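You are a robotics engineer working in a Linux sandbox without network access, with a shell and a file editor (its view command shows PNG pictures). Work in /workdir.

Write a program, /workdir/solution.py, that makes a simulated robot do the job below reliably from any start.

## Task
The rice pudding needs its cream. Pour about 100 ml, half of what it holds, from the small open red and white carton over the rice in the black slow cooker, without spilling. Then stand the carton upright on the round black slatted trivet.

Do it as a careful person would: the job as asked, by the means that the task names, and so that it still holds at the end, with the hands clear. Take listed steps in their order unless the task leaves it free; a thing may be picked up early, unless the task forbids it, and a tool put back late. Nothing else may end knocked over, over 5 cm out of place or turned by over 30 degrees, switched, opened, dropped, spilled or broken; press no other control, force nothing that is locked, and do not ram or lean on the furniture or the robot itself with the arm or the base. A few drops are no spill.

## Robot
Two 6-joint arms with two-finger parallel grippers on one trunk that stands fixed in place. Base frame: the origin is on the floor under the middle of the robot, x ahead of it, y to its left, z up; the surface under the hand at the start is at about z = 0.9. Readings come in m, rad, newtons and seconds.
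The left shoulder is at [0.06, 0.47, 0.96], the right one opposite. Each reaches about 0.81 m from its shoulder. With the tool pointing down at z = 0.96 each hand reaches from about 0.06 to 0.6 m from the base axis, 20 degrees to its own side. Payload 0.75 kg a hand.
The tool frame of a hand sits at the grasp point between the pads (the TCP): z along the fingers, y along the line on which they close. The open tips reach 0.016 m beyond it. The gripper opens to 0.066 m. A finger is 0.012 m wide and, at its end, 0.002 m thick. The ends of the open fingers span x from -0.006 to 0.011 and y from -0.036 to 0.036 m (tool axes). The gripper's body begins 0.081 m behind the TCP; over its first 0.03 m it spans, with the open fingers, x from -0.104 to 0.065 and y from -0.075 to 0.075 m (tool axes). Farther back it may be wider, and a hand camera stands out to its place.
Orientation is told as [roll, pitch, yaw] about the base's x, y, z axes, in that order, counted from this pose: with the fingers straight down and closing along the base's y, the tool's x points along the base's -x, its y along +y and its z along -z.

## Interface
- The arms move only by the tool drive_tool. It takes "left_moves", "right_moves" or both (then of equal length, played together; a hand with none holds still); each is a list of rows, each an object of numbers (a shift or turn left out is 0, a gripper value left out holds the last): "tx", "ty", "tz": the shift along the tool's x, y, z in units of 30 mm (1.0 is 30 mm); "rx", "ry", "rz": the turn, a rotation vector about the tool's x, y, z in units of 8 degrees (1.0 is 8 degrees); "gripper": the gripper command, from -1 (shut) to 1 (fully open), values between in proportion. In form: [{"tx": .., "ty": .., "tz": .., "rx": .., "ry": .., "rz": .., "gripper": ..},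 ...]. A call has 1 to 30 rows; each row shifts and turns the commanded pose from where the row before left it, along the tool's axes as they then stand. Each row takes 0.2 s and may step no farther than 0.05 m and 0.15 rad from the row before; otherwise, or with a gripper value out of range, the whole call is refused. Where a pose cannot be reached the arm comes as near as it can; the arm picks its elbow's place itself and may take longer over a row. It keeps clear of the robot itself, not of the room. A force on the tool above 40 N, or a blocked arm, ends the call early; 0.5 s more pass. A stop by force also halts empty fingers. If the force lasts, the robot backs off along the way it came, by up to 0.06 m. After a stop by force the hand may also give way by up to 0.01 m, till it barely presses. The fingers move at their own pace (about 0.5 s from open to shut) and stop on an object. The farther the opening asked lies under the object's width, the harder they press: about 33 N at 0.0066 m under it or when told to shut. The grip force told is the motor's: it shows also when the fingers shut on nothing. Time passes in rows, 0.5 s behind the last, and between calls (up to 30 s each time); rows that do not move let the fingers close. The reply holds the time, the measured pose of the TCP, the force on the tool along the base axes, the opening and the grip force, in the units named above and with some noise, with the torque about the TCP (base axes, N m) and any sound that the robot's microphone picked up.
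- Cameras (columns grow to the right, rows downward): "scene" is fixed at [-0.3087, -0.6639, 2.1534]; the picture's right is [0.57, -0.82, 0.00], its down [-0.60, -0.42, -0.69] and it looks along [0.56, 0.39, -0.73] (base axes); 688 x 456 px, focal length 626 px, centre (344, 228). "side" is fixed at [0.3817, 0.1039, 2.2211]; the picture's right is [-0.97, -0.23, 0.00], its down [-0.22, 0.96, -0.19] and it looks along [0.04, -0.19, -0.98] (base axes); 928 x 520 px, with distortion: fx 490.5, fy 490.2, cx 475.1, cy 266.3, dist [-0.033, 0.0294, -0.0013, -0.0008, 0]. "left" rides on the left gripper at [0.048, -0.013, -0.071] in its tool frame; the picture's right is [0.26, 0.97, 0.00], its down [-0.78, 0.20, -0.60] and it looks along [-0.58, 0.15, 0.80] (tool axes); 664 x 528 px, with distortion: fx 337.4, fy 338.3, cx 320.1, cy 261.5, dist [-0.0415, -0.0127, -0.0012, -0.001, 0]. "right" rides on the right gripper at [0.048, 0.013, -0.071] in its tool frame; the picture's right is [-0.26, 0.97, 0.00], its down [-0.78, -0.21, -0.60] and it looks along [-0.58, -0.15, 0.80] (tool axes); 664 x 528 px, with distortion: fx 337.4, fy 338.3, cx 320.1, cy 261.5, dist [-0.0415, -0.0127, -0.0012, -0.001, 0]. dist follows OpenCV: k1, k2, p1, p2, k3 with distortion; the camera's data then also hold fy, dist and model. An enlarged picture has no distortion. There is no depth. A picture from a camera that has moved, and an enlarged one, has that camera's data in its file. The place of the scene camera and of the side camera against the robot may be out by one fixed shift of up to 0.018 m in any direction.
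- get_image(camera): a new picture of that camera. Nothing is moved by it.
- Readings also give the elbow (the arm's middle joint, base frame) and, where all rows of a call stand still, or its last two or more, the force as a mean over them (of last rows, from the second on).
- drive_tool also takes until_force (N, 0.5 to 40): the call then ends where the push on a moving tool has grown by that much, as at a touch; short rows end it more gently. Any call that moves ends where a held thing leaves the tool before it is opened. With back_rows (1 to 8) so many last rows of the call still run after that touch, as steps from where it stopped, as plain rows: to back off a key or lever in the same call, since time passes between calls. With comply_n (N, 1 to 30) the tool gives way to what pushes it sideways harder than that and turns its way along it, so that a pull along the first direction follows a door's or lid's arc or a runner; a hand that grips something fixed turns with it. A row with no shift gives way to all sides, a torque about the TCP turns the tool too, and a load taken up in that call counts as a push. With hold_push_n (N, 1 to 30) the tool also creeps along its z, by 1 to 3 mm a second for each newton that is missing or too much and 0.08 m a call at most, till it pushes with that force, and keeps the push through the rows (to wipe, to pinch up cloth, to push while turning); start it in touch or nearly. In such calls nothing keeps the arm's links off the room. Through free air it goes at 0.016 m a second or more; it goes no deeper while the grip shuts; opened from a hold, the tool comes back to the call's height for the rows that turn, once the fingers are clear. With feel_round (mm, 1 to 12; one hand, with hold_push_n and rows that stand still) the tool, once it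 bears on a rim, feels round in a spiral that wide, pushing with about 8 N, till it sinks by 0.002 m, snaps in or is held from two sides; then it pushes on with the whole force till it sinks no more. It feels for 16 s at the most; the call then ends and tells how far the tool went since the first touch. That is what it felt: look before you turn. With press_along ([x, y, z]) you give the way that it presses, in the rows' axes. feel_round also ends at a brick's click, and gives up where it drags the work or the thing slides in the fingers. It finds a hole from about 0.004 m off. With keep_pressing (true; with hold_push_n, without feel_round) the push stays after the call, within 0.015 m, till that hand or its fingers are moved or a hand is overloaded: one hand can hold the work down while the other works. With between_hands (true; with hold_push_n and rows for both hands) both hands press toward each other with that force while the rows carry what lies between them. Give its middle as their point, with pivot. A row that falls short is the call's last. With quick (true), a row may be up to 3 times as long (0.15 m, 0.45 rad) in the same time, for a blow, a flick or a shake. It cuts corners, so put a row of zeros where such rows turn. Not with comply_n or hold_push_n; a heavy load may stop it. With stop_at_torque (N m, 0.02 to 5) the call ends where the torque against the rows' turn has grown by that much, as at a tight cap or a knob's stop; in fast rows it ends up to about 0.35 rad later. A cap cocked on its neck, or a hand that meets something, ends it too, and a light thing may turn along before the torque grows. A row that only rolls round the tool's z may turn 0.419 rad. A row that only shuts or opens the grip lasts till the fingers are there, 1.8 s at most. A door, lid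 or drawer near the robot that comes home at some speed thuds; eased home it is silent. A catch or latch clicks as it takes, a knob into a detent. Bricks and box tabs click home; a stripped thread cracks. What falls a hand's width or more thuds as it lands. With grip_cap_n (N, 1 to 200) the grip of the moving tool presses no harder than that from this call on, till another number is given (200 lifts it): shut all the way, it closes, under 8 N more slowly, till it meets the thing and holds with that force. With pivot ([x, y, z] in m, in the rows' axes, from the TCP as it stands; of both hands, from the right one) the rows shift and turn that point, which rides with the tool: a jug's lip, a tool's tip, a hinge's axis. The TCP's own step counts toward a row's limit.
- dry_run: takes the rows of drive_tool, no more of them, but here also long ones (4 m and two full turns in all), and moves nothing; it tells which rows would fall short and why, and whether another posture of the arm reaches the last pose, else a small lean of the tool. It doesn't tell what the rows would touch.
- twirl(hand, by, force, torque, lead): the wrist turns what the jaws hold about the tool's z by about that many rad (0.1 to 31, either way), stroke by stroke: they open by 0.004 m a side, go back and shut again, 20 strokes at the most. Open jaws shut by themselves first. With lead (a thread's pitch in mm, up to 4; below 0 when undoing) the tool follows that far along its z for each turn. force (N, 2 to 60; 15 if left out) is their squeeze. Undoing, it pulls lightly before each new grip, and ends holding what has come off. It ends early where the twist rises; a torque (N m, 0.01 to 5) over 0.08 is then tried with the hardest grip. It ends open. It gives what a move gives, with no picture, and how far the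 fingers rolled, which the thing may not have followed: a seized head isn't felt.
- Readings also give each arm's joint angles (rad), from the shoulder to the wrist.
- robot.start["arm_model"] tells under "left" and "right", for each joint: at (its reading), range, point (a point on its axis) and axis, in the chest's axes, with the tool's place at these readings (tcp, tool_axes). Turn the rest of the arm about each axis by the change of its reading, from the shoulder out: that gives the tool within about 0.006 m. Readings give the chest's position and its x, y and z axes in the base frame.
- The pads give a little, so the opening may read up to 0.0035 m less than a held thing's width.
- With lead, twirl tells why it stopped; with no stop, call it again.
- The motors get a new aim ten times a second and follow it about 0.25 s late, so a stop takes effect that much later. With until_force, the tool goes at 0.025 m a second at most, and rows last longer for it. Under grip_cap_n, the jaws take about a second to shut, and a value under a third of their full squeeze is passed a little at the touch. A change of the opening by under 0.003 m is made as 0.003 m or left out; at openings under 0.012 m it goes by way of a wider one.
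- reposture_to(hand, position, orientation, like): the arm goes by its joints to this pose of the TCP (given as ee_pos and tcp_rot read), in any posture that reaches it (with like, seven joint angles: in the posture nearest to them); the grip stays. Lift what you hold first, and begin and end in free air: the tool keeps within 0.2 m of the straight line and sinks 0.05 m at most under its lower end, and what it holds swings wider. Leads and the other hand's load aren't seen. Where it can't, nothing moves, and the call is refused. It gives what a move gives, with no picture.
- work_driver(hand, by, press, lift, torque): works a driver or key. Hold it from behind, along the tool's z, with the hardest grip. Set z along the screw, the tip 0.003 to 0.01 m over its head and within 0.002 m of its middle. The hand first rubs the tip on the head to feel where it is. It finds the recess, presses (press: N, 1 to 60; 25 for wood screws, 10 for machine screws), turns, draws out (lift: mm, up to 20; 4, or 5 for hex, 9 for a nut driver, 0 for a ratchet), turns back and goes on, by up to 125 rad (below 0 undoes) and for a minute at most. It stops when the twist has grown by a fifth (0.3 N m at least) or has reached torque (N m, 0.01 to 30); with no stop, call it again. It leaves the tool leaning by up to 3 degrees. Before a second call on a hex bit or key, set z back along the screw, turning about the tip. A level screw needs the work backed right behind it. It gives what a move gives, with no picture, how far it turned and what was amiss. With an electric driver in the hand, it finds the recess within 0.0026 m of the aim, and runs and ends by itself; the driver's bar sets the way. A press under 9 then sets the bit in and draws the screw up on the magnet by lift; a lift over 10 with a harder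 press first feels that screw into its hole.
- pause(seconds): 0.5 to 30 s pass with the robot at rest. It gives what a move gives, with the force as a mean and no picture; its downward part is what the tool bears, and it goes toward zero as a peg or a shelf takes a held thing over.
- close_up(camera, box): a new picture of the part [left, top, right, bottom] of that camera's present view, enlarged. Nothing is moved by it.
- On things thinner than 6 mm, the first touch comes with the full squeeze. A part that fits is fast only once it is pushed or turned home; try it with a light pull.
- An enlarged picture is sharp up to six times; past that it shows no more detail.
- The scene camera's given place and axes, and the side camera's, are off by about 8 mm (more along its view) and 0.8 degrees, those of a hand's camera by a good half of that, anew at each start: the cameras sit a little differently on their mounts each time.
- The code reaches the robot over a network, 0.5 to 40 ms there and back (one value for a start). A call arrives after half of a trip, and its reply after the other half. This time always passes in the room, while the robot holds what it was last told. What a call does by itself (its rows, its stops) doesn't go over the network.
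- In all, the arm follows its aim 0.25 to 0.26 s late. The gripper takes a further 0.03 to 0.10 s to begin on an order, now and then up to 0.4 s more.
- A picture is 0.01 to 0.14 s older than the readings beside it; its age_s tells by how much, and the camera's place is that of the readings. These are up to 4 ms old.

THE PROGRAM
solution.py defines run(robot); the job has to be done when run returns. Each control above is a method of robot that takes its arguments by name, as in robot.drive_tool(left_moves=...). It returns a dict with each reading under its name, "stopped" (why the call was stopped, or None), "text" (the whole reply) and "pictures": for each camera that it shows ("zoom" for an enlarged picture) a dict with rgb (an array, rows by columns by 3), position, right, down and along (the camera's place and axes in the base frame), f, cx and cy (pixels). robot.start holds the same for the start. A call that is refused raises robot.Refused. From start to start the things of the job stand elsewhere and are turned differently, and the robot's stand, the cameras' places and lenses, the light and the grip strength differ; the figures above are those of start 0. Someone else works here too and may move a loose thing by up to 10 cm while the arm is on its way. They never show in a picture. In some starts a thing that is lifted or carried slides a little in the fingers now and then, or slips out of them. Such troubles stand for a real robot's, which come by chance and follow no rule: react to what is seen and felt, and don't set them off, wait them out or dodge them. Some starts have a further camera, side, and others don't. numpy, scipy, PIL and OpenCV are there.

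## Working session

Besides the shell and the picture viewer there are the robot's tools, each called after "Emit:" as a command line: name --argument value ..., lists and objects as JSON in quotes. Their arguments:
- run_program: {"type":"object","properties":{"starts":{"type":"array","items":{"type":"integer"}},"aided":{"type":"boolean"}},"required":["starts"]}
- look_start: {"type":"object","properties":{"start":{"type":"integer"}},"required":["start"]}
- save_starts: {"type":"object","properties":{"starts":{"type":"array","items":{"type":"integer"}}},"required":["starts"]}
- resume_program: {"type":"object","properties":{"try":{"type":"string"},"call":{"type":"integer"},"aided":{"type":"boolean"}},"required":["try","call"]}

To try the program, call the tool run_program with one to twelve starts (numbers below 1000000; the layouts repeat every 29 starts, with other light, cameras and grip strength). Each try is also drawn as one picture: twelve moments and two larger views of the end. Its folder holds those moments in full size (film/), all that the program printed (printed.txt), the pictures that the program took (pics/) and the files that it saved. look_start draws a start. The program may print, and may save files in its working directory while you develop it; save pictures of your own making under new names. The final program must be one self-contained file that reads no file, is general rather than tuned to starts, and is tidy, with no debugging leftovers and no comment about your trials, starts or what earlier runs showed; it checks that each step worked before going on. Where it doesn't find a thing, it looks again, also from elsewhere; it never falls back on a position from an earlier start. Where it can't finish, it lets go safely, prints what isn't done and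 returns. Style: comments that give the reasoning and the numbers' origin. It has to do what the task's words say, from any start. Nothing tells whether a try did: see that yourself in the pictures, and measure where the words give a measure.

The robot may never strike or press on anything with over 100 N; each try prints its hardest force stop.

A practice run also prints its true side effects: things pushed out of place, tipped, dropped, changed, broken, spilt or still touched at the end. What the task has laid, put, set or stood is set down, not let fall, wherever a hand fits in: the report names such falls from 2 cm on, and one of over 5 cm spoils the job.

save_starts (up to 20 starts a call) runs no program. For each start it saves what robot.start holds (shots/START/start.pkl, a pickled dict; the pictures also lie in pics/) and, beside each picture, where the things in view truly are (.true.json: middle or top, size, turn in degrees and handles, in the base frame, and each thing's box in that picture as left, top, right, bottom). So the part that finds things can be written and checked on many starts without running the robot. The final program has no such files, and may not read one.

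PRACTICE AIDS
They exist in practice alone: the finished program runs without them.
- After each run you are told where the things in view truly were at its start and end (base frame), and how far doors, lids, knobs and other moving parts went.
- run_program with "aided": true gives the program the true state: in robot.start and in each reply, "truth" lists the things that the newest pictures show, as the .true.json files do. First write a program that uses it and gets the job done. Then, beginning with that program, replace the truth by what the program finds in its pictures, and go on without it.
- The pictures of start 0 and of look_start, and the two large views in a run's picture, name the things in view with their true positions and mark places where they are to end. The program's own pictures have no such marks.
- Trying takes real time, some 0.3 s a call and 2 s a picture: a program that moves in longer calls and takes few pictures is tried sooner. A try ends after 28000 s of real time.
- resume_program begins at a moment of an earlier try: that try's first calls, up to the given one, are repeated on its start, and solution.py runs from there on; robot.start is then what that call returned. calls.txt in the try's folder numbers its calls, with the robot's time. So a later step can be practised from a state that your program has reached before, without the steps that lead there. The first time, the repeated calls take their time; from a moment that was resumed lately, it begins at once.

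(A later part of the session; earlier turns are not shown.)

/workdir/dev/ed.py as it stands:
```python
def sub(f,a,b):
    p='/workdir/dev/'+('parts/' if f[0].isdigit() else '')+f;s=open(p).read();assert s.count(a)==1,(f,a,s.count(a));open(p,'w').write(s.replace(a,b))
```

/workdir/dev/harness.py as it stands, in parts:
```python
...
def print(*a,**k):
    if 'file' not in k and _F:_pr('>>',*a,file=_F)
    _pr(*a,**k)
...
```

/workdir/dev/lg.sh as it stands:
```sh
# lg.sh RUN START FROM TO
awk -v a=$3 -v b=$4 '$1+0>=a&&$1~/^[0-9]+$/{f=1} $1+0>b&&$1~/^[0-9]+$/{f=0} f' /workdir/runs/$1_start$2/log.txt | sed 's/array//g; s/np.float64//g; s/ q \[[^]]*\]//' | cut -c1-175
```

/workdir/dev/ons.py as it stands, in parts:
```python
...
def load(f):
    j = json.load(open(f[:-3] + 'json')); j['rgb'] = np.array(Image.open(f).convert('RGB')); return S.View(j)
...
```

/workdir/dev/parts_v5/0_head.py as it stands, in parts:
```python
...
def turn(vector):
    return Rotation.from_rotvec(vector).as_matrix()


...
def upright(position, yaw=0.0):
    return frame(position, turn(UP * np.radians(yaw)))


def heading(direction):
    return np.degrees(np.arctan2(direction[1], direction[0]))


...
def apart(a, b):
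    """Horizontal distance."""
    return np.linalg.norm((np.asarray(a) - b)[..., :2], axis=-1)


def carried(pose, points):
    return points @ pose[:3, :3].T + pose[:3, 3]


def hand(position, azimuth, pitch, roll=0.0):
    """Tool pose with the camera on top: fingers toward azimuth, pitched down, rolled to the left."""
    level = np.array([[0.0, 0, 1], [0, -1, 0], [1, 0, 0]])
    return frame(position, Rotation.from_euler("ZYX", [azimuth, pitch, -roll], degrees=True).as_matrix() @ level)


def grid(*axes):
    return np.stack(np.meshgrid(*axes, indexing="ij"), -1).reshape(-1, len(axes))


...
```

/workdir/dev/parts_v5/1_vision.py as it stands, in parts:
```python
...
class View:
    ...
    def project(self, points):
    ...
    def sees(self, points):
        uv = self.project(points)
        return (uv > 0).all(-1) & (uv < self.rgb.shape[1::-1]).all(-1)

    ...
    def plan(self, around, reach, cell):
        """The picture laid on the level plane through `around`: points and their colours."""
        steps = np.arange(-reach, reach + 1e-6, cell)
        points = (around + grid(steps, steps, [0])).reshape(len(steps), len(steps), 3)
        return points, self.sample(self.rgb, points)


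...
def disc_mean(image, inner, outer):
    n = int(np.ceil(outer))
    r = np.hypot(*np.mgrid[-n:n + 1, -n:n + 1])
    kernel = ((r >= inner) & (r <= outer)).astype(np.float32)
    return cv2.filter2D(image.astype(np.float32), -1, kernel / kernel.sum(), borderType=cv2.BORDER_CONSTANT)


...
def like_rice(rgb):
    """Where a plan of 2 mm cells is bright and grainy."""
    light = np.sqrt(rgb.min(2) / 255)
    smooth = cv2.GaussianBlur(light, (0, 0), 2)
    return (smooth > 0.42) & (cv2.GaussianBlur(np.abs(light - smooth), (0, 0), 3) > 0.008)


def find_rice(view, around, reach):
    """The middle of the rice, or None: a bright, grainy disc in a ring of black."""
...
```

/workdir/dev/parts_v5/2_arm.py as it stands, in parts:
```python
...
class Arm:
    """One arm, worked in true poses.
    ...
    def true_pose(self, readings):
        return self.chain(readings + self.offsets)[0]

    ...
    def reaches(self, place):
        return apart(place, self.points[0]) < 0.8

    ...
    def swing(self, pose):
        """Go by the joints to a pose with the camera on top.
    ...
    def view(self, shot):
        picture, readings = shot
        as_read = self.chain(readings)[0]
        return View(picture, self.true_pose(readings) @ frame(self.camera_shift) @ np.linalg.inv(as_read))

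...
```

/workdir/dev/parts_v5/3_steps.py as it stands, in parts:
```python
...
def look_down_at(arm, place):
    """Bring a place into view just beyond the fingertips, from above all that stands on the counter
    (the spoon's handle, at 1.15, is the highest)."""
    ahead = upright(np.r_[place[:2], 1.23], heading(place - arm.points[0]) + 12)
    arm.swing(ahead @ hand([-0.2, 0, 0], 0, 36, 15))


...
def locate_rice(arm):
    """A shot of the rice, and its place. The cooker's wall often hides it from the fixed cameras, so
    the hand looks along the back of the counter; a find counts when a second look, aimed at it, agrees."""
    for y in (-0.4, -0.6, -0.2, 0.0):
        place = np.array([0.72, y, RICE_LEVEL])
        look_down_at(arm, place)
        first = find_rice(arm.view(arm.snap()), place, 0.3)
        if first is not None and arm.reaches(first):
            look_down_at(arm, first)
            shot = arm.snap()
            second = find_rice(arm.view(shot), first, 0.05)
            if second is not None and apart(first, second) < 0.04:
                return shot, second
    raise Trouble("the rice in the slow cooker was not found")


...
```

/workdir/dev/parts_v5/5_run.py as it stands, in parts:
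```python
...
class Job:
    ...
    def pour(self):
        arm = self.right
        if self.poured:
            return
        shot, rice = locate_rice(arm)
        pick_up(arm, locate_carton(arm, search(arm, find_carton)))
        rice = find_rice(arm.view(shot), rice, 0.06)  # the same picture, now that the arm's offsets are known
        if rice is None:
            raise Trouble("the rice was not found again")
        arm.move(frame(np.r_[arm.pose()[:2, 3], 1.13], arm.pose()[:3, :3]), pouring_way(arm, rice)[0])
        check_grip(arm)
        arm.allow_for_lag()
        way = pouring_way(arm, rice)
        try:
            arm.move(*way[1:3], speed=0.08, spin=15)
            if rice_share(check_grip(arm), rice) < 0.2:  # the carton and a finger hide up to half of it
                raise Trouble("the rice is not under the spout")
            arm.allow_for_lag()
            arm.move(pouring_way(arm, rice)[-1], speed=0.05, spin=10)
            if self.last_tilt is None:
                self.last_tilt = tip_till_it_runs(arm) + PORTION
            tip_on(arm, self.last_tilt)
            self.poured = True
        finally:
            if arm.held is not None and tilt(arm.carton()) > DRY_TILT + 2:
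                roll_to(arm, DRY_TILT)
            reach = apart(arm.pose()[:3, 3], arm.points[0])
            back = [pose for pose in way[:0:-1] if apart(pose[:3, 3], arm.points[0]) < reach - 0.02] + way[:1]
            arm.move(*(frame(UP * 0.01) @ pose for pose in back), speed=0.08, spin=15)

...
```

Emit:
run_program --starts '[2101,2102,2103,2104,2105,2106,2107,2108,2109,2110]' --aided true

```text
start 2101: the program ran to its end; ended at 189 s after 95 calls; force stops 0; side effects: cream carton tipped; spilled 97 ml or g; cream carton is still touched; something was spilt; picture: runs/040_start2101/film.png
truly, at the start (base frame, m): heavy cream carton middle [0.39, -0.05, 0.966], turned -90.0 degrees; stoneware crock middle [0.75, -0.35, 1.008], turned -90.0 degrees; trivet middle [0.354, 0.103, 0.909], turned 1.0 degrees; lid middle [0.33, -0.25, 0.905], turned -90.0 degrees; stoneware jug middle [0.62, -0.556, 0.993], turned 94.0 degrees; measuring cup middle [0.62, 0.54, 0.926], turned -15.0 degrees; slow cooker dial middle [0.603, -0.35, 0.943], turned to 0.0 degrees (shut 0.0, open 180.0); cinnamon sugar jar middle [0.594, -0.23, 0.981], turned -90.0 degrees; spoon middle [0.61, 0.42, 0.909], turned 10.0 degrees; top drawer middle [0.495, 0.475, 0.778], slid to 0.0 (shut 0.0, open 0.465)
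truly, at the end (base frame, m): heavy cream carton middle [0.442, -0.219, 1.161], turned -106.0 degrees; stoneware crock middle [0.75, -0.35, 1.008], turned -90.0 degrees; trivet middle [0.354, 0.103, 0.909], turned 1.0 degrees; cinnamon sugar jar middle [0.594, -0.23, 0.981], turned -90.0 degrees; lid middle [0.33, -0.25, 0.905], turned -90.0 degrees; salt shaker middle [0.566, -0.094, 0.935], turned -90.0 degrees; wooden spoon middle [0.703, -0.29, 1.042], turned -5.0 degrees; slow cooker dial middle [0.603, -0.35, 0.943], turned to 0.0 degrees (shut 0.0, open 180.0); mesh strainer middle [0.57, 0.059, 1.018], turned -38.0 degrees; mixing bowl middle [0.611, 0.026, 0.974], turned -90.0 degrees; measuring cup middle [0.62, 0.54, 0.926], turned -15.0 degrees; cork stopper middle [0.747, -0.061, 0.974], turned -60.0 degrees; slow cooker middle [0.749, -0.35, 0.983], turned -90.0 degrees; spoon middle [0.61, 0.42, 0.909], turned 10.0 degrees; top drawer middle [0.495, 0.475, 0.778], slid to 0.0 (shut 0.0, open 0.465); spice jar middle [0.747, -0.061, 0.937], turned -60.0 degrees
truly, parts that move: slow cooker dial turns from 0 (shut) to 180 (open) degrees: 0 at the start, 0 to 0 on the way, 0 at the end; top drawer slides from 0 (shut) to 465 (open) mm: 0 at the start, 0 to 0 on the way, 0 at the end; clear jar wire bail turns from 0 (shut) to 104 (open) degrees: 104 at the start, 104 to 104 on the way, 104 at the end
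Done.

start 2102: the program ran to its end; ended at 190 s after 95 calls; force stops 0; side effects: cream carton tipped; spilled 91 ml or g; cream carton is still touched; something was spilt; picture: runs/040_start2102/film.png
truly, at the start (base frame, m): heavy cream carton middle [0.39, -0.05, 0.966], turned -90.0 degrees; stoneware crock middle [0.75, -0.35, 1.008], turned -90.0 degrees; trivet middle [0.353, 0.283, 0.909], turned 115.0 degrees; lid middle [0.33, -0.25, 0.905], turned -90.0 degrees; stoneware jug middle [0.62, -0.556, 0.993], turned 94.0 degrees; measuring cup middle [0.62, 0.54, 0.926], turned -15.0 degrees; slow cooker dial middle [0.603, -0.35, 0.943], turned to 0.0 degrees (shut 0.0, open 180.0); cinnamon sugar jar middle [0.594, -0.23, 0.981], turned -90.0 degrees; spoon middle [0.61, 0.42, 0.909], turned 10.0 degrees; top drawer middle [0.495, 0.475, 0.778], slid to 0.0 (shut 0.0, open 0.465)
truly, at the end (base frame, m): heavy cream carton middle [0.435, -0.223, 1.165], turned -106.0 degrees; stoneware crock middle [0.75, -0.35, 1.008], turned -90.0 degrees; trivet middle [0.353, 0.283, 0.909], turned 115.0 degrees; cinnamon sugar jar middle [0.594, -0.23, 0.981], turned -90.0 degrees; lid middle [0.33, -0.25, 0.905], turned -90.0 degrees; salt shaker middle [0.566, -0.094, 0.935], turned -90.0 degrees; wooden spoon middle [0.703, -0.29, 1.042], turned -5.0 degrees; slow cooker dial middle [0.603, -0.35, 0.943], turned to 0.0 degrees (shut 0.0, open 180.0); mesh strainer middle [0.57, 0.059, 1.018], turned -38.0 degrees; mixing bowl middle [0.611, 0.026, 0.974], turned -90.0 degrees; measuring cup middle [0.62, 0.54, 0.926], turned -15.0 degrees; cork stopper middle [0.747, -0.061, 0.974], turned -60.0 degrees; slow cooker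 middle [0.749, -0.35, 0.983], turned -90.0 degrees; spoon middle [0.61, 0.42, 0.909], turned 10.0 degrees; top drawer middle [0.495, 0.475, 0.778], slid to 0.0 (shut 0.0, open 0.465); stoneware jug middle [0.62, -0.556, 0.993], turned 94.0 degrees
truly, parts that move: slow cooker dial turns from 0 (shut) to 180 (open) degrees: 0 at the start, 0 to 0 on the way, 0 at the end; top drawer slides from 0 (shut) to 465 (open) mm: 0 at the start, 0 to 0 on the way, 0 at the end; clear jar wire bail turns from 0 (shut) to 104 (open) degrees: 104 at the start, 104 to 104 on the way, 104 at the end
Done.

start 2103: the program ran to its end; ended at 185 s after 95 calls; force stops 0; side effects: cream carton tipped; spilled 101 ml or g; cream carton is still touched; something was spilt; picture: runs/040_start2103/film.png
truly, at the start (base frame, m): heavy cream carton middle [0.39, -0.05, 0.966], turned -90.0 degrees; stoneware crock middle [0.75, -0.35, 1.008], turned -90.0 degrees; trivet middle [0.348, 0.213, 0.909], turned 157.0 degrees; lid middle [0.33, -0.25, 0.905], turned -90.0 degrees; stoneware jug middle [0.62, -0.556, 0.993], turned 94.0 degrees; measuring cup middle [0.62, 0.54, 0.926], turned -15.0 degrees; slow cooker dial middle [0.603, -0.35, 0.943], turned to 0.0 degrees (shut 0.0, open 180.0); cinnamon sugar jar middle [0.594, -0.23, 0.981], turned -90.0 degrees; spoon middle [0.61, 0.42, 0.909], turned 10.0 degrees; top drawer middle [0.495, 0.475, 0.778], slid to 0.0 (shut 0.0, open 0.465)
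truly, at the end (base frame, m): heavy cream carton middle [0.449, -0.223, 1.165], turned -106.0 degrees; stoneware crock middle [0.75, -0.35, 1.008], turned -90.0 degrees; trivet middle [0.348, 0.213, 0.909], turned 157.0 degrees; cinnamon sugar jar middle [0.594, -0.23, 0.981], turned -90.0 degrees; lid middle [0.33, -0.25, 0.905], turned -90.0 degrees; salt shaker middle [0.566, -0.094, 0.935], turned -90.0 degrees; wooden spoon middle [0.703, -0.29, 1.042], turned -5.0 degrees; slow cooker dial middle [0.603, -0.35, 0.943], turned to 0.0 degrees (shut 0.0, open 180.0); mesh strainer middle [0.57, 0.059, 1.018], turned -38.0 degrees; mixing bowl middle [0.611, 0.026, 0.974], turned -90.0 degrees; measuring cup middle [0.62, 0.54, 0.926], turned -15.0 degrees; cork stopper middle [0.747, -0.061, 0.974], turned -60.0 degrees; slow cooker middle [0.749, -0.35, 0.983], turned -90.0 degrees; spoon middle [0.61, 0.42, 0.909], turned 10.0 degrees; top drawer middle [0.495, 0.475, 0.778], slid to 0.0 (shut 0.0, open 0.465); spice jar middle [0.747, -0.061, 0.937], turned -60.0 degrees
truly, parts that move: slow cooker dial turns from 0 (shut) to 180 (open) degrees: 0 at the start, 0 to 0 on the way, 0 at the end; top drawer slides from 0 (shut) to 465 (open) mm: 0 at the start, 0 to 0 on the way, 0 at the end; clear jar wire bail turns from 0 (shut) to 104 (open) degrees: 104 at the start, 104 to 104 on the way, 104 at the end
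Done.

start 2104: the program ran to its end; ended at 189 s after 95 calls; force stops 0; side effects: cream carton tipped; spilled 95 ml or g; cream carton is still touched; something was spilt; picture: runs/040_start2104/film.png
truly, at the start (base frame, m): heavy cream carton middle [0.39, -0.05, 0.966], turned -90.0 degrees; stoneware crock middle [0.75, -0.35, 1.008], turned -90.0 degrees; trivet middle [0.338, 0.202, 0.909], turned 168.0 degrees; lid middle [0.33, -0.25, 0.905], turned -90.0 degrees; stoneware jug middle [0.62, -0.556, 0.993], turned 94.0 degrees; measuring cup middle [0.62, 0.54, 0.926], turned -15.0 degrees; slow cooker dial middle [0.603, -0.35, 0.943], turned to 0.0 degrees (shut 0.0, open 180.0); cinnamon sugar jar middle [0.594, -0.23, 0.981], turned -90.0 degrees; spoon middle [0.61, 0.42, 0.909], turned 10.0 degrees; top drawer middle [0.495, 0.475, 0.778], slid to 0.0 (shut 0.0, open 0.465)
truly, at the end (base frame, m): heavy cream carton middle [0.447, -0.232, 1.166], turned -107.0 degrees; stoneware crock middle [0.75, -0.35, 1.008], turned -90.0 degrees; trivet middle [0.338, 0.202, 0.909], turned 168.0 degrees; cinnamon sugar jar middle [0.594, -0.23, 0.981], turned -90.0 degrees; lid middle [0.33, -0.25, 0.905], turned -90.0 degrees; wooden spoon middle [0.703, -0.29, 1.042], turned -5.0 degrees; salt shaker middle [0.566, -0.094, 0.935], turned -90.0 degrees; slow cooker dial middle [0.603, -0.35, 0.943], turned to 0.0 degrees (shut 0.0, open 180.0); mesh strainer middle [0.57, 0.059, 1.018], turned -38.0 degrees; mixing bowl middle [0.611, 0.026, 0.974], turned -90.0 degrees; measuring cup middle [0.62, 0.54, 0.926], turned -15.0 degrees; slow cooker middle [0.749, -0.35, 0.983], turned -90.0 degrees; cork stopper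 middle [0.747, -0.061, 0.974], turned -60.0 degrees; spoon middle [0.61, 0.42, 0.909], turned 10.0 degrees; stoneware jug middle [0.62, -0.556, 0.993], turned 94.0 degrees; top drawer middle [0.495, 0.475, 0.778], slid to 0.0 (shut 0.0, open 0.465)
truly, parts that move: slow cooker dial turns from 0 (shut) to 180 (open) degrees: 0 at the start, 0 to 0 on the way, 0 at the end; top drawer slides from 0 (shut) to 465 (open) mm: 0 at the start, 0 to 0 on the way, 0 at the end; clear jar wire bail turns from 0 (shut) to 104 (open) degrees: 104 at the start, 104 to 104 on the way, 104 at the end
Done.

start 2105: the program ran to its end; ended at 189 s after 95 calls; force stops 0; side effects: cream carton tipped; spilled 96 ml or g; cream carton is still touched; something was spilt; picture: runs/040_start2105/film.png
truly, at the start (base frame, m): heavy cream carton middle [0.39, -0.05, 0.966], turned -90.0 degrees; stoneware crock middle [0.75, -0.35, 1.008], turned -90.0 degrees; trivet middle [0.354, 0.132, 0.909], turned -22.0 degrees; lid middle [0.33, -0.25, 0.905], turned -90.0 degrees; stoneware jug middle [0.62, -0.556, 0.993], turned 94.0 degrees; measuring cup middle [0.62, 0.54, 0.926], turned -15.0 degrees; slow cooker dial middle [0.603, -0.35, 0.943], turned to 0.0 degrees (shut 0.0, open 180.0); cinnamon sugar jar middle [0.594, -0.23, 0.981], turned -90.0 degrees; spoon middle [0.61, 0.42, 0.909], turned 10.0 degrees; top drawer middle [0.495, 0.475, 0.778], slid to 0.0 (shut 0.0, open 0.465)
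truly, at the end (base frame, m): heavy cream carton middle [0.448, -0.239, 1.165], turned -107.0 degrees; stoneware crock middle [0.75, -0.35, 1.008], turned -90.0 degrees; trivet middle [0.354, 0.132, 0.909], turned -22.0 degrees; cinnamon sugar jar middle [0.594, -0.23, 0.981], turned -90.0 degrees; lid middle [0.33, -0.25, 0.905], turned -90.0 degrees; wooden spoon middle [0.703, -0.29, 1.042], turned -5.0 degrees; salt shaker middle [0.566, -0.094, 0.935], turned -90.0 degrees; slow cooker dial middle [0.603, -0.35, 0.943], turned to 0.0 degrees (shut 0.0, open 180.0); mesh strainer middle [0.57, 0.059, 1.018], turned -38.0 degrees; mixing bowl middle [0.611, 0.026, 0.974], turned -90.0 degrees; measuring cup middle [0.62, 0.54, 0.926], turned -15.0 degrees; slow cooker middle [0.749, -0.35, 0.983], turned -90.0 degrees; cork stopper middle [0.747, -0.061, 0.974], turned -60.0 degrees; stoneware jug middle [0.62, -0.556, 0.993], turned 94.0 degrees; spoon middle [0.61, 0.42, 0.909], turned 10.0 degrees; top drawer middle [0.495, 0.475, 0.778], slid to 0.0 (shut 0.0, open 0.465)
truly, parts that move: slow cooker dial turns from 0 (shut) to 180 (open) degrees: 0 at the start, 0 to 0 on the way, 0 at the end; top drawer slides from 0 (shut) to 465 (open) mm: 0 at the start, 0 to 0 on the way, 0 at the end; clear jar wire bail turns from 0 (shut) to 104 (open) degrees: 104 at the start, 104 to 104 on the way, 104 at the end
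Done.

start 2106: the program ran to its end; ended at 189 s after 95 calls; force stops 0; side effects: cream carton tipped; spilled 92 ml or g; cream carton is still touched; something was spilt; picture: runs/040_start2106/film.png
truly, at the start (base frame, m): heavy cream carton middle [0.39, -0.05, 0.966], turned -90.0 degrees; stoneware crock middle [0.75, -0.35, 1.008], turned -90.0 degrees; trivet middle [0.368, 0.176, 0.909], turned 15.0 degrees; lid middle [0.33, -0.25, 0.905], turned -90.0 degrees; stoneware jug middle [0.62, -0.556, 0.993], turned 94.0 degrees; measuring cup middle [0.62, 0.54, 0.926], turned -15.0 degrees; slow cooker dial middle [0.603, -0.35, 0.943], turned to 0.0 degrees (shut 0.0, open 180.0); spoon middle [0.61, 0.42, 0.909], turned 10.0 degrees; cinnamon sugar jar middle [0.594, -0.23, 0.981], turned -90.0 degrees; top drawer middle [0.495, 0.475, 0.778], slid to 0.0 (shut 0.0, open 0.465)
truly, at the end (base frame, m): heavy cream carton middle [0.465, -0.227, 1.153], turned -96.0 degrees; stoneware crock middle [0.75, -0.35, 1.008], turned -90.0 degrees; trivet middle [0.368, 0.176, 0.909], turned 15.0 degrees; cinnamon sugar jar middle [0.594, -0.23, 0.981], turned -90.0 degrees; lid middle [0.33, -0.25, 0.905], turned -90.0 degrees; salt shaker middle [0.566, -0.094, 0.935], turned -90.0 degrees; wooden spoon middle [0.703, -0.29, 1.042], turned -5.0 degrees; slow cooker dial middle [0.603, -0.35, 0.943], turned to 0.0 degrees (shut 0.0, open 180.0); mesh strainer middle [0.57, 0.059, 1.018], turned -38.0 degrees; mixing bowl middle [0.611, 0.026, 0.974], turned -90.0 degrees; measuring cup middle [0.62, 0.54, 0.926], turned -15.0 degrees; cork stopper middle [0.747, -0.061, 0.974], turned -60.0 degrees; slow cooker middle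 [0.749, -0.35, 0.983], turned -90.0 degrees; spoon middle [0.61, 0.42, 0.909], turned 10.0 degrees; top drawer middle [0.495, 0.475, 0.778], slid to 0.0 (shut 0.0, open 0.465); stoneware jug middle [0.62, -0.556, 0.993], turned 94.0 degrees
truly, parts that move: slow cooker dial turns from 0 (shut) to 180 (open) degrees: 0 at the start, 0 to 0 on the way, 0 at the end; top drawer slides from 0 (shut) to 465 (open) mm: 0 at the start, 0 to 0 on the way, 0 at the end; clear jar wire bail turns from 0 (shut) to 104 (open) degrees: 104 at the start, 104 to 104 on the way, 104 at the end
Done.

start 2107: the program ran to its end; ended at 199 s after 97 calls; force stops 0; side effects: cream carton tipped; spilled 92 ml or g; cream carton is still touched; something was spilt; picture: runs/040_start2107/film.png
truly, at the start (base frame, m): heavy cream carton middle [0.39, -0.1, 0.966], turned -90.0 degrees; stoneware crock middle [0.75, -0.4, 1.008], turned -90.0 degrees; trivet middle [0.349, 0.152, 0.909], turned 12.0 degrees; lid middle [0.33, -0.3, 0.905], turned -90.0 degrees; measuring cup middle [0.62, 0.49, 0.926], turned -15.0 degrees; slow cooker dial middle [0.603, -0.4, 0.943], turned to 0.0 degrees (shut 0.0, open 180.0); stoneware jug middle [0.62, -0.606, 0.993], turned 94.0 degrees; cinnamon sugar jar middle [0.594, -0.28, 0.981], turned -90.0 degrees; sponge middle [0.6, 0.66, 0.916]; top drawer middle [0.495, 0.425, 0.778], slid to 0.0 (shut 0.0, open 0.465); spoon middle [0.61, 0.37, 0.909], turned 10.0 degrees; wooden spoon middle [0.702, -0.34, 1.042], turned -5.0 degrees
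truly, at the end (base frame, m): heavy cream carton middle [0.447, -0.217, 1.159], turned -96.0 degrees; stoneware crock middle [0.75, -0.4, 1.008], turned -90.0 degrees; trivet middle [0.349, 0.152, 0.909], turned 12.0 degrees; cinnamon sugar jar middle [0.594, -0.28, 0.981], turned -90.0 degrees; lid middle [0.33, -0.3, 0.905], turned -90.0 degrees; salt shaker middle [0.566, -0.144, 0.935], turned -90.0 degrees; mesh strainer middle [0.57, 0.009, 1.018], turned -38.0 degrees; wooden spoon middle [0.703, -0.34, 1.042], turned -5.0 degrees; mixing bowl middle [0.611, -0.024, 0.974], turned -90.0 degrees; slow cooker dial middle [0.603, -0.4, 0.943], turned to 0.0 degrees (shut 0.0, open 180.0); measuring cup middle [0.62, 0.49, 0.926], turned -15.0 degrees; cork stopper middle [0.747, -0.111, 0.974], turned -60.0 degrees; spice jar middle [0.747, -0.111, 0.937], turned -60.0 degrees; sponge middle [0.6, 0.66, 0.916]; top drawer middle [0.495, 0.425, 0.778], slid to 0.0 (shut 0.0, open 0.465); spoon middle [0.61, 0.37, 0.909], turned 10.0 degrees
truly, parts that move: slow cooker dial turns from 0 (shut) to 180 (open) degrees: 0 at the start, 0 to 0 on the way, 0 at the end; top drawer slides from 0 (shut) to 465 (open) mm: 0 at the start, 0 to 0 on the way, 0 at the end; clear jar wire bail turns from 0 (shut) to 104 (open) degrees: 104 at the start, 104 to 104 on the way, 104 at the end
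Done.

start 2108: the program ran to its end; ended at 184 s after 93 calls; force stops 0; side effects: cream carton tipped; spilled 100 ml or g; cream carton is still touched; something was spilt; picture: runs/040_start2108/film.png
truly, at the start (base frame, m): heavy cream carton middle [0.39, -0.15, 0.966], turned -90.0 degrees; stoneware crock middle [0.75, -0.45, 1.008], turned -90.0 degrees; trivet middle [0.343, 0.159, 0.909], turned 90.0 degrees; lid middle [0.33, -0.35, 0.905], turned -90.0 degrees; slow cooker dial middle [0.603, -0.45, 0.943], turned to 0.0 degrees (shut 0.0, open 180.0); cinnamon sugar jar middle [0.594, -0.33, 0.981], turned -90.0 degrees; measuring cup middle [0.62, 0.44, 0.926], turned -15.0 degrees; stoneware jug middle [0.62, -0.656, 0.993], turned 94.0 degrees; sponge middle [0.6, 0.61, 0.916]; wooden spoon middle [0.702, -0.39, 1.042], turned -5.0 degrees; top drawer middle [0.495, 0.375, 0.778], slid to 0.0 (shut 0.0, open 0.465); salt shaker middle [0.566, -0.194, 0.935], turned -90.0 degrees; spoon middle [0.61, 0.32, 0.909], turned 10.0 degrees
truly, at the end (base frame, m): heavy cream carton middle [0.446, -0.23, 1.161], turned -107.0 degrees; stoneware crock middle [0.75, -0.45, 1.008], turned -90.0 degrees; trivet middle [0.343, 0.159, 0.909], turned 90.0 degrees; mesh strainer middle [0.57, -0.041, 1.018], turned -38.0 degrees; salt shaker middle [0.566, -0.194, 0.935], turned -90.0 degrees; cinnamon sugar jar middle [0.594, -0.33, 0.981], turned -90.0 degrees; lid middle [0.33, -0.35, 0.905], turned -90.0 degrees; mixing bowl middle [0.611, -0.074, 0.974], turned -90.0 degrees; wooden spoon middle [0.703, -0.39, 1.042], turned -5.0 degrees; slow cooker dial middle [0.603, -0.45, 0.943], turned to 0.0 degrees (shut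 0.0, open 180.0); measuring cup middle [0.62, 0.44, 0.926], turned -15.0 degrees; cork stopper middle [0.747, -0.161, 0.974], turned -60.0 degrees; spice jar middle [0.747, -0.161, 0.937], turned -60.0 degrees; sponge middle [0.6, 0.61, 0.916]; syrup bottle middle [0.816, -0.151, 1.014], turned -125.0 degrees; top drawer middle [0.495, 0.375, 0.778], slid to 0.0 (shut 0.0, open 0.465)
truly, parts that move: slow cooker dial turns from 0 (shut) to 180 (open) degrees: 0 at the start, 0 to 0 on the way, 0 at the end; top drawer slides from 0 (shut) to 465 (open) mm: 0 at the start, 0 to 0 on the way, 0 at the end; clear jar wire bail turns from 0 (shut) to 104 (open) degrees: 104 at the start, 104 to 104 on the way, 104 at the end
Done.

start 2109: the program ran to its end; ended at 165 s after 127 calls; force stops 0; side effects: none; picture: runs/040_start2109/film.png
truly, at the start (base frame, m): heavy cream carton middle [0.39, -0.05, 0.966], turned -90.0 degrees; stoneware crock middle [0.75, -0.35, 1.008], turned -90.0 degrees; trivet middle [0.35, 0.245, 0.909], turned 71.0 degrees; lid middle [0.33, -0.25, 0.905], turned -90.0 degrees; stoneware jug middle [0.62, -0.556, 0.993], turned 94.0 degrees; measuring cup middle [0.62, 0.54, 0.926], turned -15.0 degrees; slow cooker dial middle [0.603, -0.35, 0.943], turned to 0.0 degrees (shut 0.0, open 180.0); spoon middle [0.61, 0.42, 0.909], turned 10.0 degrees; top drawer middle [0.495, 0.475, 0.778], slid to 0.0 (shut 0.0, open 0.465); cinnamon sugar jar middle [0.594, -0.23, 0.981], turned -90.0 degrees
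truly, at the end (base frame, m): heavy cream carton middle [0.39, -0.05, 0.966], turned -90.0 degrees; stoneware crock middle [0.75, -0.35, 1.008], turned -90.0 degrees; trivet middle [0.35, 0.245, 0.909], turned 71.0 degrees; wooden spoon middle [0.702, -0.29, 1.042], turned -5.0 degrees; cinnamon sugar jar middle [0.594, -0.23, 0.981], turned -90.0 degrees; mesh strainer middle [0.57, 0.059, 1.018], turned -38.0 degrees; salt shaker middle [0.566, -0.094, 0.935], turned -90.0 degrees; mixing bowl middle [0.611, 0.026, 0.974], turned -90.0 degrees; cork stopper middle [0.747, -0.061, 0.974], turned -60.0 degrees; syrup bottle middle [0.816, -0.051, 1.014], turned -125.0 degrees; spice jar middle [0.747, -0.061, 0.937], turned -60.0 degrees; slow cooker dial middle [0.603, -0.35, 0.943], turned to 0.0 degrees (shut 0.0, open 180.0); slow cooker middle [0.749, -0.35, 0.983], turned -90.0 degrees; measuring cup middle [0.62, 0.54, 0.926], turned -15.0 degrees; lid middle [0.33, -0.25, 0.905], turned -90.0 degrees; spoon middle [0.61, 0.42, 0.909], turned 10.0 degrees
truly, parts that move: slow cooker dial turns from 0 (shut) to 180 (open) degrees: 0 at the start, 0 to 0 on the way, 0 at the end; top drawer slides from 0 (shut) to 465 (open) mm: 0 at the start, 0 to 0 on the way, 0 at the end; clear jar wire bail turns from 0 (shut) to 104 (open) degrees: 104 at the start, 104 to 104 on the way, 104 at the end
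While pouring the cream: the rice in the slow cooker was not found.
While pouring the cream: the rice in the slow cooker was not found.
While pouring the cream: the rice in the slow cooker was not found.
While pouring the cream: the rice in the slow cooker was not found.
While pouring the cream: the rice in the slow cooker was not found.
While pouring the cream: the rice in the slow cooker was not found.
While pouring the cream: the rice in the slow cooker was not found.
While pouring the cream: the rice in the slow cooker was not found.
While pouring the cream: the rice in the slow cooker was not found.
While pouring the cream: the rice in the slow cooker was not found.
While pouring the cream: the rice in the slow cooker was not found.
While pouring the cream: the rice in the slow cooker was not found.
Not done: pouring the cream and standing the carton on the trivet.

start 2110: the program ran to its end; ended at 186 s after 95 calls; force stops 0; side effects: cream carton tipped; spilled 101 ml or g; cream carton is still touched; something was spilt; picture: runs/040_start2110/film.png
truly, at the start (base frame, m): heavy cream carton middle [0.39, -0.05, 0.966], turned -90.0 degrees; stoneware crock middle [0.75, -0.35, 1.008], turned -90.0 degrees; trivet middle [0.346, 0.228, 0.909], turned 152.0 degrees; lid middle [0.33, -0.25, 0.905], turned -90.0 degrees; stoneware jug middle [0.62, -0.556, 0.993], turned 94.0 degrees; measuring cup middle [0.62, 0.54, 0.926], turned -15.0 degrees; slow cooker dial middle [0.603, -0.35, 0.943], turned to 0.0 degrees (shut 0.0, open 180.0); cinnamon sugar jar middle [0.594, -0.23, 0.981], turned -90.0 degrees; spoon middle [0.61, 0.42, 0.909], turned 10.0 degrees; top drawer middle [0.495, 0.475, 0.778], slid to 0.0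 (shut 0.0, open 0.465); wooden spoon middle [0.702, -0.29, 1.042], turned -5.0 degrees
truly, at the end (base frame, m): heavy cream carton middle [0.447, -0.235, 1.162], turned -107.0 degrees; stoneware crock middle [0.75, -0.35, 1.008], turned -90.0 degrees; trivet middle [0.346, 0.228, 0.909], turned 152.0 degrees; cinnamon sugar jar middle [0.594, -0.23, 0.981], turned -90.0 degrees; lid middle [0.33, -0.25, 0.905], turned -90.0 degrees; wooden spoon middle [0.703, -0.29, 1.042], turned -5.0 degrees; salt shaker middle [0.566, -0.094, 0.935], turned -90.0 degrees; slow cooker dial middle [0.603, -0.35, 0.943], turned to 0.0 degrees (shut 0.0, open 180.0); mesh strainer middle [0.57, 0.059, 1.018], turned -38.0 degrees; mixing bowl middle [0.611, 0.026, 0.974], turned -90.0 degrees; measuring cup middle [0.62, 0.54, 0.926], turned -15.0 degrees; slow cooker middle [0.749, -0.35, 0.983], turned -90.0 degrees; cork stopper middle [0.747, -0.061, 0.974], turned -60.0 degrees; spoon middle [0.61, 0.42, 0.909], turned 10.0 degrees; top drawer middle [0.495, 0.475, 0.778], slid to 0.0 (shut 0.0, open 0.465); stoneware jug middle [0.62, -0.556, 0.993], turned 94.0 degrees
truly, parts that move: slow cooker dial turns from 0 (shut) to 180 (open) degrees: 0 at the start, 0 to 0 on the way, 0 at the end; top drawer slides from 0 (shut) to 465 (open) mm: 0 at the start, 0 to 0 on the way, 0 at the end; clear jar wire bail turns from 0 (shut) to 104 (open) degrees: 104 at the start, 104 to 104 on the way, 104 at the end
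Done.
```

```bash
cd /workdir/dev; cat > rice9.py <<'EOF'
import sys, glob, json, numpy as np, cv2
from ons import load, S
d = '/workdir/runs/040_start2109'
pics = sorted(f for f in glob.glob(d + '/pics/*_right.png') if not f.split('/')[-1].startswith('000'))[:4]
ref = sorted(f for f in glob.glob('/workdir/runs/040_start2110/pics/*_right.png') if not f.split('/')[-1].startswith('000'))[:1]
top, bot = [], []
for f in pics[:3] + ref:
    v = load(f); cell = .002
    points, rgb = v.plan(np.array([0.75, -0.37, S.RICE_LEVEL]), 0.2, cell)
    black = v.sees(points) & (rgb.max(2) < 70) & (rgb[..., 0] - rgb[..., 2] < 12)
    a, b = S.disc_mean(S.like_rice(rgb), 0, S.RICE_RADIUS / cell), S.disc_mean(black, 0.075 / cell, 0.125 / cell)
    i = np.unravel_index((a * b).argmax(), a.shape)
    r = S.apart(points, points[i]); light = np.sqrt(rgb.min(2) / 255); sm = cv2.GaussianBlur(light, (0, 0), 2)
    print(f[-25:], points[i].round(3), 'rice', a[i].round(2), 'black', b[i].round(2), 'rice rgb', np.median(rgb[r < .05], 0), 'ring', np.median(rgb[(r > .075) & (r < .125)], 0), 'grain', np.median(np.abs(light - sm)[r < .05]).round(4))
    top.append(cv2.resize(v.rgb[..., ::-1].astype(np.uint8), (360, 286), interpolation=cv2.INTER_AREA))
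    m = np.dstack([black * 160, S.like_rice(rgb) * 255, 0 * black]).astype(np.uint8)
    bot.append(cv2.resize(np.hstack([rgb[::-1, ::-1, ::-1].astype(np.uint8), m[::-1, ::-1]]), (360, 180)))
cv2.imwrite('m_rice9.png', np.vstack([np.hstack(top), np.hstack(bot)]))
EOF
python3 rice9.py
```

```text
rt2109/pics/004_right.png [ 0.818 -0.328  0.945] rice 1.0 black 0.57 rice rgb [192.19531 178.92383 174.40625] ring [29.001953 22.658203 20.044434] grain 0.0275
rt2109/pics/006_right.png [ 0.778 -0.344  0.945] rice 1.0 black 0.7 rice rgb [214.77344 202.58203 197.61816] ring [29.1875   24.053223 24.      ] grain 0.0283
rt2109/pics/009_right.png [ 0.852 -0.292  0.945] rice 0.99 black 0.57 rice rgb [226.87695 203.76953 188.83496] ring [25.597168 18.449219 14.702148] grain 0.0226
rt2110/pics/004_right.png [ 0.736 -0.368  0.945] rice 0.93 black 0.42 rice rgb [152.32324 146.18945 140.34375] ring [33.58789  24.424805 18.3125  ] grain 0.0366
```

View /workdir/dev/m_rice9.png

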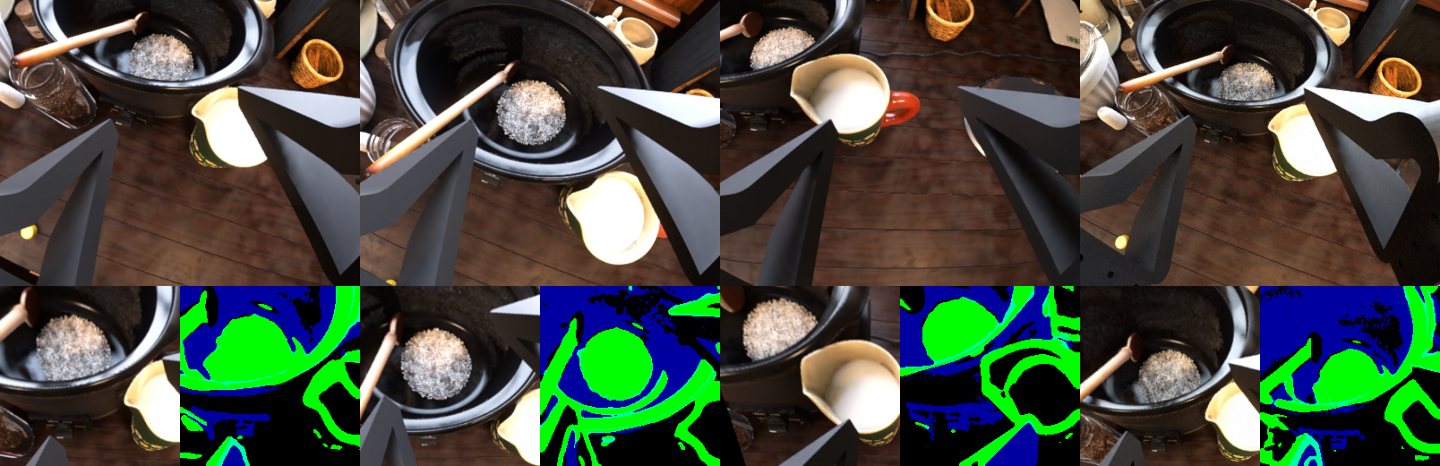

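```bash
cd /workdir/dev; cat > rice10.py <<'EOF'
import glob, numpy as np
from multiprocessing import Pool
from ons import load, S
def one(d):
    pics = sorted(f for f in glob.glob(d + '/pics/*_right.png') if not f.split('/')[-1].startswith('000'))[:2]
    a = S.find_rice(load(pics[0]), np.array([.72, -.4, 0]), .3)
    b = None if a is None else S.find_rice(load(pics[1]), a, .1)
    if b is None: return d[-4:], np.nan, np.nan
    return d[-4:], S.apart(a, b), S.apart(a, np.array([.06, -.47, 0]))
if __name__ == '__main__':
    dirs = sorted(sum((glob.glob(f'/workdir/runs/{r}_start*') for r in ('013', '014', '017', '020', '022', '037', '040')), []))
    with Pool(2) as p: r = p.map(one, dirs)
    print(len(r), 'none:', [n for n, a, _ in r if a != a]); r = [x for x in r if x[1] == x[1]]
    print('apart', [(n, round(a, 3)) for n, a, _ in sorted(r, key=lambda x: -x[1])[:6]], 'median', np.median([x[1] for x in r]).round(3))
    print('range', [(n, round(a, 3)) for n, _, a in sorted(r, key=lambda x: -x[2])[:6]])
EOF
python3 rice10.py | sed 's/np.float64//g'; ls ../shots | wc -l; ls ../shots/0 ../shots/0/pics; python3 -c "
import json; j=json.load(open('/workdir/shots/0/pics/000_right.true.json')); print(str(j)[:700])"
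```

```text
82 none: []
apart [('t310', (0.06)), ('2109', (0.043)), ('1036', (0.041)), ('2022', (0.034)), ('1007', (0.034)), ('1035', (0.02))] median 0.006
range [('1007', (0.772)), ('2109', (0.771)), ('t310', (0.766)), ('1036', (0.762)), ('2022', (0.75)), ('2005', (0.739))]
40
../shots/0:
pics
start.pkl

../shots/0/pics:
000_left.json
000_left.png
000_left.true.json
000_right.json
000_right.png
000_right.true.json
000_scene.json
000_scene.png
000_scene.true.json
000_side.json
000_side.png
000_side.true.json
{'time_s': 0.0, 'things': [{'name': 'heavy cream carton', 'centre': [0.39, -0.05, 0.966], 'size': [0.057, 0.057, 0.133], 'yaw': -90.0, 'tilt': 0, 'foot_top_z': [0.9, 1.033], 'box': [693, 66, 749, 162]}, {'name': 'stoneware crock', 'centre': [0.75, -0.35, 1.008], 'size': [0.4, 0.287, 0.153], 'yaw': -90.0, 'tilt': 0, 'foot_top_z': [0.932, 1.085], 'box': [339, 424, 603, 541]}, {'name': 'trivet', 'centre': [0.356, 0.221, 0.909], 'size': [0.18, 0.18, 0.018], 'yaw': 5.0, 'tilt': 0, 'foot_top_z': [0.9, 0.918]}, {'name': 'lid', 'centre': [0.33, -0.25, 0.905], 'size': [0.027, 0.027, 0.011], 'yaw': -90.0, 'tilt': 0, 'foot_top_z': [0.9, 0.911], 'box': [546, 53, 584, 89]}, {'name': 'stoneware jug', 'cen
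```

```bash
cd /workdir/dev && python3 - <<'EOF'
from ed import sub
sub('parts/3_steps.py', '''    (the spoon's handle, at 1.15, is the highest)."""
    ahead = upright(np.r_[place[:2], 1.23], heading(place - arm.points[0]) + 12)
    arm.swing(ahead @ hand([-0.2, 0, 0], 0, 36, 15))''', '''    (the spoon's handle, at 1.15, is the highest). The hand stays within 0.56 m of its shoulder's axis."""
    ahead = upright(np.r_[place[:2], 1.23], heading(place - arm.points[0]) + 12)
    arm.swing(ahead @ hand([-max(0.2, apart(place, arm.points[0]) - 0.55), 0, 0], 0, 36, 15))''')
sub('parts/3_steps.py', '''a find counts when a second look, aimed at it, agrees."""''', '''a find counts when a second look, aimed at it, agrees.
    The arm's offsets are not yet known, and 8 degrees put so slanting a look 0.1 m off."""''')
sub('parts/3_steps.py', '''        if first is not None and arm.reaches(first):
''', '''        if first is not None and arm.reaches(first - [0.1, 0, 0]):
''')
sub('parts/3_steps.py', '''first, 0.05)
            if second is not None and apart(first, second) < 0.04:''', '''first, 0.1)
            if second is not None and apart(first, second) < 0.1:''')
sub('parts/5_run.py', 'find_rice(arm.view(shot), rice, 0.06)', 'find_rice(arm.view(shot), rice, 0.1)')
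EOF
sh mk2.sh final; python3 - <<'EOF'
import sys, pickle, numpy as np
sys.path.insert(0, '/workdir'); import solution as S
class R: start = pickle.load(open('/workdir/shots/0/start.pkl', 'rb'))
arm = S.Arm(R, 'right'); print('shoulder', arm.points[0].round(3))
arm.drive = lambda path: setattr(arm, 'goal', path[-1])
for p in ([.72, -.4], [.78, -.33], [.82, -.33], [.86, -.29], [.92, -.25], [.95, -.47], [.9, -.7], [.8, 0]):
    p = np.r_[p, .945]; S.look_down_at(arm, p)
    print(p[:2], 'dist', S.apart(p, arm.points[0]).round(2), 'hand', S.apart(arm.true_pose(arm.goal)[:3, 3], arm.points[0]).round(3), 'q', arm.goal.round(2))
EOF
rm -rf /workdir/__pycache__
```

```text
shoulder [ 0.06  -0.47   0.912]
[ 0.72 -0.4 ] dist 0.66 hand 0.47 q [-0.13 -0.1   1.39  0.43  1.    2.36]
[ 0.78 -0.33] dist 0.73 hand 0.539 q [-0.    0.15  1.08  0.38  1.04  2.43]
[ 0.82 -0.33] dist 0.77 hand 0.557 q [-0.02  0.22  0.98  0.38  1.07  2.44]
[ 0.86 -0.29] dist 0.82 hand 0.559 q [-0.    0.24  0.96  0.39  1.08  2.42]
[ 0.92 -0.25] dist 0.89 hand 0.562 q [-0.    0.26  0.93  0.42  1.1   2.4 ]
[ 0.95 -0.47] dist 0.89 hand 0.562 q [-0.26  0.26  0.93  0.42  1.1   2.39]
[ 0.9 -0.7] dist 0.87 hand 0.561 q [-0.51  0.25  0.94  0.41  1.1   2.4 ]
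[0.8 0. ] dist 0.88 hand 0.561 q [0.32 0.26 0.93 0.41 1.1  2.4 ]
```

Emit:
save_starts --starts '[2109,3001,3002,3003,3004,3005,3006,3007,3008,3009,3010,3011,3012,3013,3014,3015,3016,3017,3018,3019]'

```text
shots/2109: start.pkl, pics/000_scene.true.json, pics/000_right.true.json, pics/000_left.true.json, pics/000_side.true.json
shots/3001: start.pkl, pics/000_scene.true.json, pics/000_right.true.json, pics/000_left.true.json, pics/000_side.true.json
shots/3002: start.pkl, pics/000_scene.true.json, pics/000_right.true.json, pics/000_left.true.json, pics/000_side.true.json
shots/3003: start.pkl, pics/000_scene.true.json, pics/000_right.true.json, pics/000_left.true.json, pics/000_side.true.json
shots/3004: start.pkl, pics/000_scene.true.json, pics/000_right.true.json, pics/000_left.true.json, pics/000_side.true.json
shots/3005: start.pkl, pics/000_scene.true.json, pics/000_right.true.json, pics/000_left.true.json, pics/000_side.true.json
shots/3006: start.pkl, pics/000_scene.true.json, pics/000_right.true.json, pics/000_left.true.json, pics/000_side.true.json
shots/3007: start.pkl, pics/000_scene.true.json, pics/000_right.true.json, pics/000_left.true.json, pics/000_side.true.json
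shots/3008: start.pkl, pics/000_scene.true.json, pics/000_right.true.json, pics/000_left.true.json, pics/000_side.true.json
shots/3009: start.pkl, pics/000_scene.true.json, pics/000_right.true.json, pics/000_left.true.json, pics/000_side.true.json
shots/3010: start.pkl, pics/000_scene.true.json, pics/000_right.true.json, pics/000_left.true.json, pics/000_side.true.json
shots/3011: start.pkl, pics/000_scene.true.json, pics/000_right.true.json, pics/000_left.true.json, pics/000_side.true.json
shots/3012: start.pkl, pics/000_scene.true.json, pics/000_right.true.json, pics/000_left.true.json, pics/000_side.true.json
shots/3013: start.pkl, pics/000_scene.true.json, pics/000_right.true.json, pics/000_left.true.json, pics/000_side.true.json
shots/3014: start.pkl, pics/000_scene.true.json, pics/000_right.true.json, pics/000_left.true.json, pics/000_side.true.json
shots/3015: start.pkl, pics/000_scene.true.json, pics/000_right.true.json, pics/000_left.true.json, pics/000_side.true.json
shots/3016: start.pkl, pics/000_scene.true.json, pics/000_right.true.json, pics/000_left.true.json, pics/000_side.true.json
shots/3017: start.pkl, pics/000_scene.true.json, pics/000_right.true.json, pics/000_left.true.json, pics/000_side.true.json
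shots/3018: start.pkl, pics/000_scene.true.json, pics/000_right.true.json, pics/000_left.true.json, pics/000_side.true.json
shots/3019: start.pkl, pics/000_scene.true.json, pics/000_right.true.json, pics/000_left.true.json, pics/000_side.true.json
```

```bash
cd /workdir/dev && python3 - <<'EOF'
from ed import sub
sub('parts/3_steps.py', 'is the highest). The hand stays within 0.56 m of its shoulder\'s axis."""', 'is the highest). Within 0.53 m of the shoulder the elbow stays bent."""')
sub('parts/3_steps.py', '- 0.55), 0, 0]', '- 0.53), 0, 0]')
EOF
sh mk2.sh final; cp -r parts parts_v6
cat > herr.py <<'EOF'
import glob, json, sys, numpy as np
from scipy.optimize import least_squares
from ons import load, S
def err(d, side):
    v = load(f'{d}/pics/000_{side}.png'); eye, axes = v.eye.copy(), v.axes.copy()
    T = [t for t in json.load(open(f'{d}/pics/000_{side}.true.json'))['things'] if 'box' in t and 'size' in t and max(t['size']) < .25]
    T = [t for t in T if t['box'][0] > -40 and t['box'][1] > -40 and t['box'][2] < 720 and t['box'][3] < 570]
    if len(T) < 2: return np.nan
    C = [S.carried(S.upright(t['centre'], t.get('yaw', 0)), S.grid([-.5, .5], [-.5, .5], [-.5, .5]) * t['size']) for t in T]
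    wrist = eye + [-.0, 0, .1]
    def f(w):
        R = S.turn(w); v.eye, v.axes = wrist + R @ (eye - wrist), R @ axes
        out = []
        for c, t in zip(C, T):
            uv = v.project(c); out += list((uv.min(0) + uv.max(0)) / 2 - (np.array(t['box'][:2]) + t['box'][2:]) / 2)
        return np.r_[out, w * 20]
    return np.degrees(np.linalg.norm(least_squares(f, np.zeros(3), loss='soft_l1', f_scale=3).x))
r = [(d.split('/')[-1], err(d, 'right'), err(d, 'left')) for d in glob.glob('/workdir/shots/*')]
for k, name in ((1, 'right'), (2, 'left')):
    ok = [x for x in r if x[k] == x[k]]
    print(name, len(ok), 'median', np.median([x[k] for x in ok]).round(1), ' '.join(f'{x[0]}:{x[k]:.1f}' for x in sorted(ok, key=lambda x: -x[k])[:10]))
EOF
python3 herr.py
```

```text
right 60 median 3.2 2109:6.1 24:5.6 34:5.4 5:5.2 3:4.9 3008:4.9 3019:4.8 21:4.8 33:4.7 32:4.7
left 59 median 3.2 3018:30.8 31:27.8 12:27.7 20:24.4 3007:17.3 3013:13.9 36:8.2 26:7.8 38:6.8 9:6.2
```

Emit:
save_starts --starts '[3020,3021,3022,3023,3024,3025,3026,3027,3028,3029,3030,3031,3032,3033,3034,3035,3036,3037,3038,3039]'

```text
shots/3020: start.pkl, pics/000_scene.true.json, pics/000_right.true.json, pics/000_left.true.json, pics/000_side.true.json
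shots/3021: start.pkl, pics/000_scene.true.json, pics/000_right.true.json, pics/000_left.true.json, pics/000_side.true.json
shots/3022: start.pkl, pics/000_scene.true.json, pics/000_right.true.json, pics/000_left.true.json, pics/000_side.true.json
shots/3023: start.pkl, pics/000_scene.true.json, pics/000_right.true.json, pics/000_left.true.json, pics/000_side.true.json
shots/3024: start.pkl, pics/000_scene.true.json, pics/000_right.true.json, pics/000_left.true.json, pics/000_side.true.json
shots/3025: start.pkl, pics/000_scene.true.json, pics/000_right.true.json, pics/000_left.true.json, pics/000_side.true.json
shots/3026: start.pkl, pics/000_scene.true.json, pics/000_right.true.json, pics/000_left.true.json, pics/000_side.true.json
shots/3027: start.pkl, pics/000_scene.true.json, pics/000_right.true.json, pics/000_left.true.json, pics/000_side.true.json
shots/3028: start.pkl, pics/000_scene.true.json, pics/000_right.true.json, pics/000_left.true.json, pics/000_side.true.json
shots/3029: start.pkl, pics/000_scene.true.json, pics/000_right.true.json, pics/000_left.true.json, pics/000_side.true.json
shots/3030: start.pkl, pics/000_scene.true.json, pics/000_right.true.json, pics/000_left.true.json, pics/000_side.true.json
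shots/3031: start.pkl, pics/000_scene.true.json, pics/000_right.true.json, pics/000_left.true.json, pics/000_side.true.json
shots/3032: start.pkl, pics/000_scene.true.json, pics/000_right.true.json, pics/000_left.true.json, pics/000_side.true.json
shots/3033: start.pkl, pics/000_scene.true.json, pics/000_right.true.json, pics/000_left.true.json, pics/000_side.true.json
shots/3034: start.pkl, pics/000_scene.true.json, pics/000_right.true.json, pics/000_left.true.json, pics/000_side.true.json
shots/3035: start.pkl, pics/000_scene.true.json, pics/000_right.true.json, pics/000_left.true.json, pics/000_side.true.json
shots/3036: start.pkl, pics/000_scene.true.json, pics/000_right.true.json, pics/000_left.true.json, pics/000_side.true.json
shots/3037: start.pkl, pics/000_scene.true.json, pics/000_right.true.json, pics/000_left.true.json, pics/000_side.true.json
shots/3038: start.pkl, pics/000_scene.true.json, pics/000_right.true.json, pics/000_left.true.json, pics/000_side.true.json
shots/3039: start.pkl, pics/000_scene.true.json, pics/000_right.true.json, pics/000_left.true.json, pics/000_side.true.json
```

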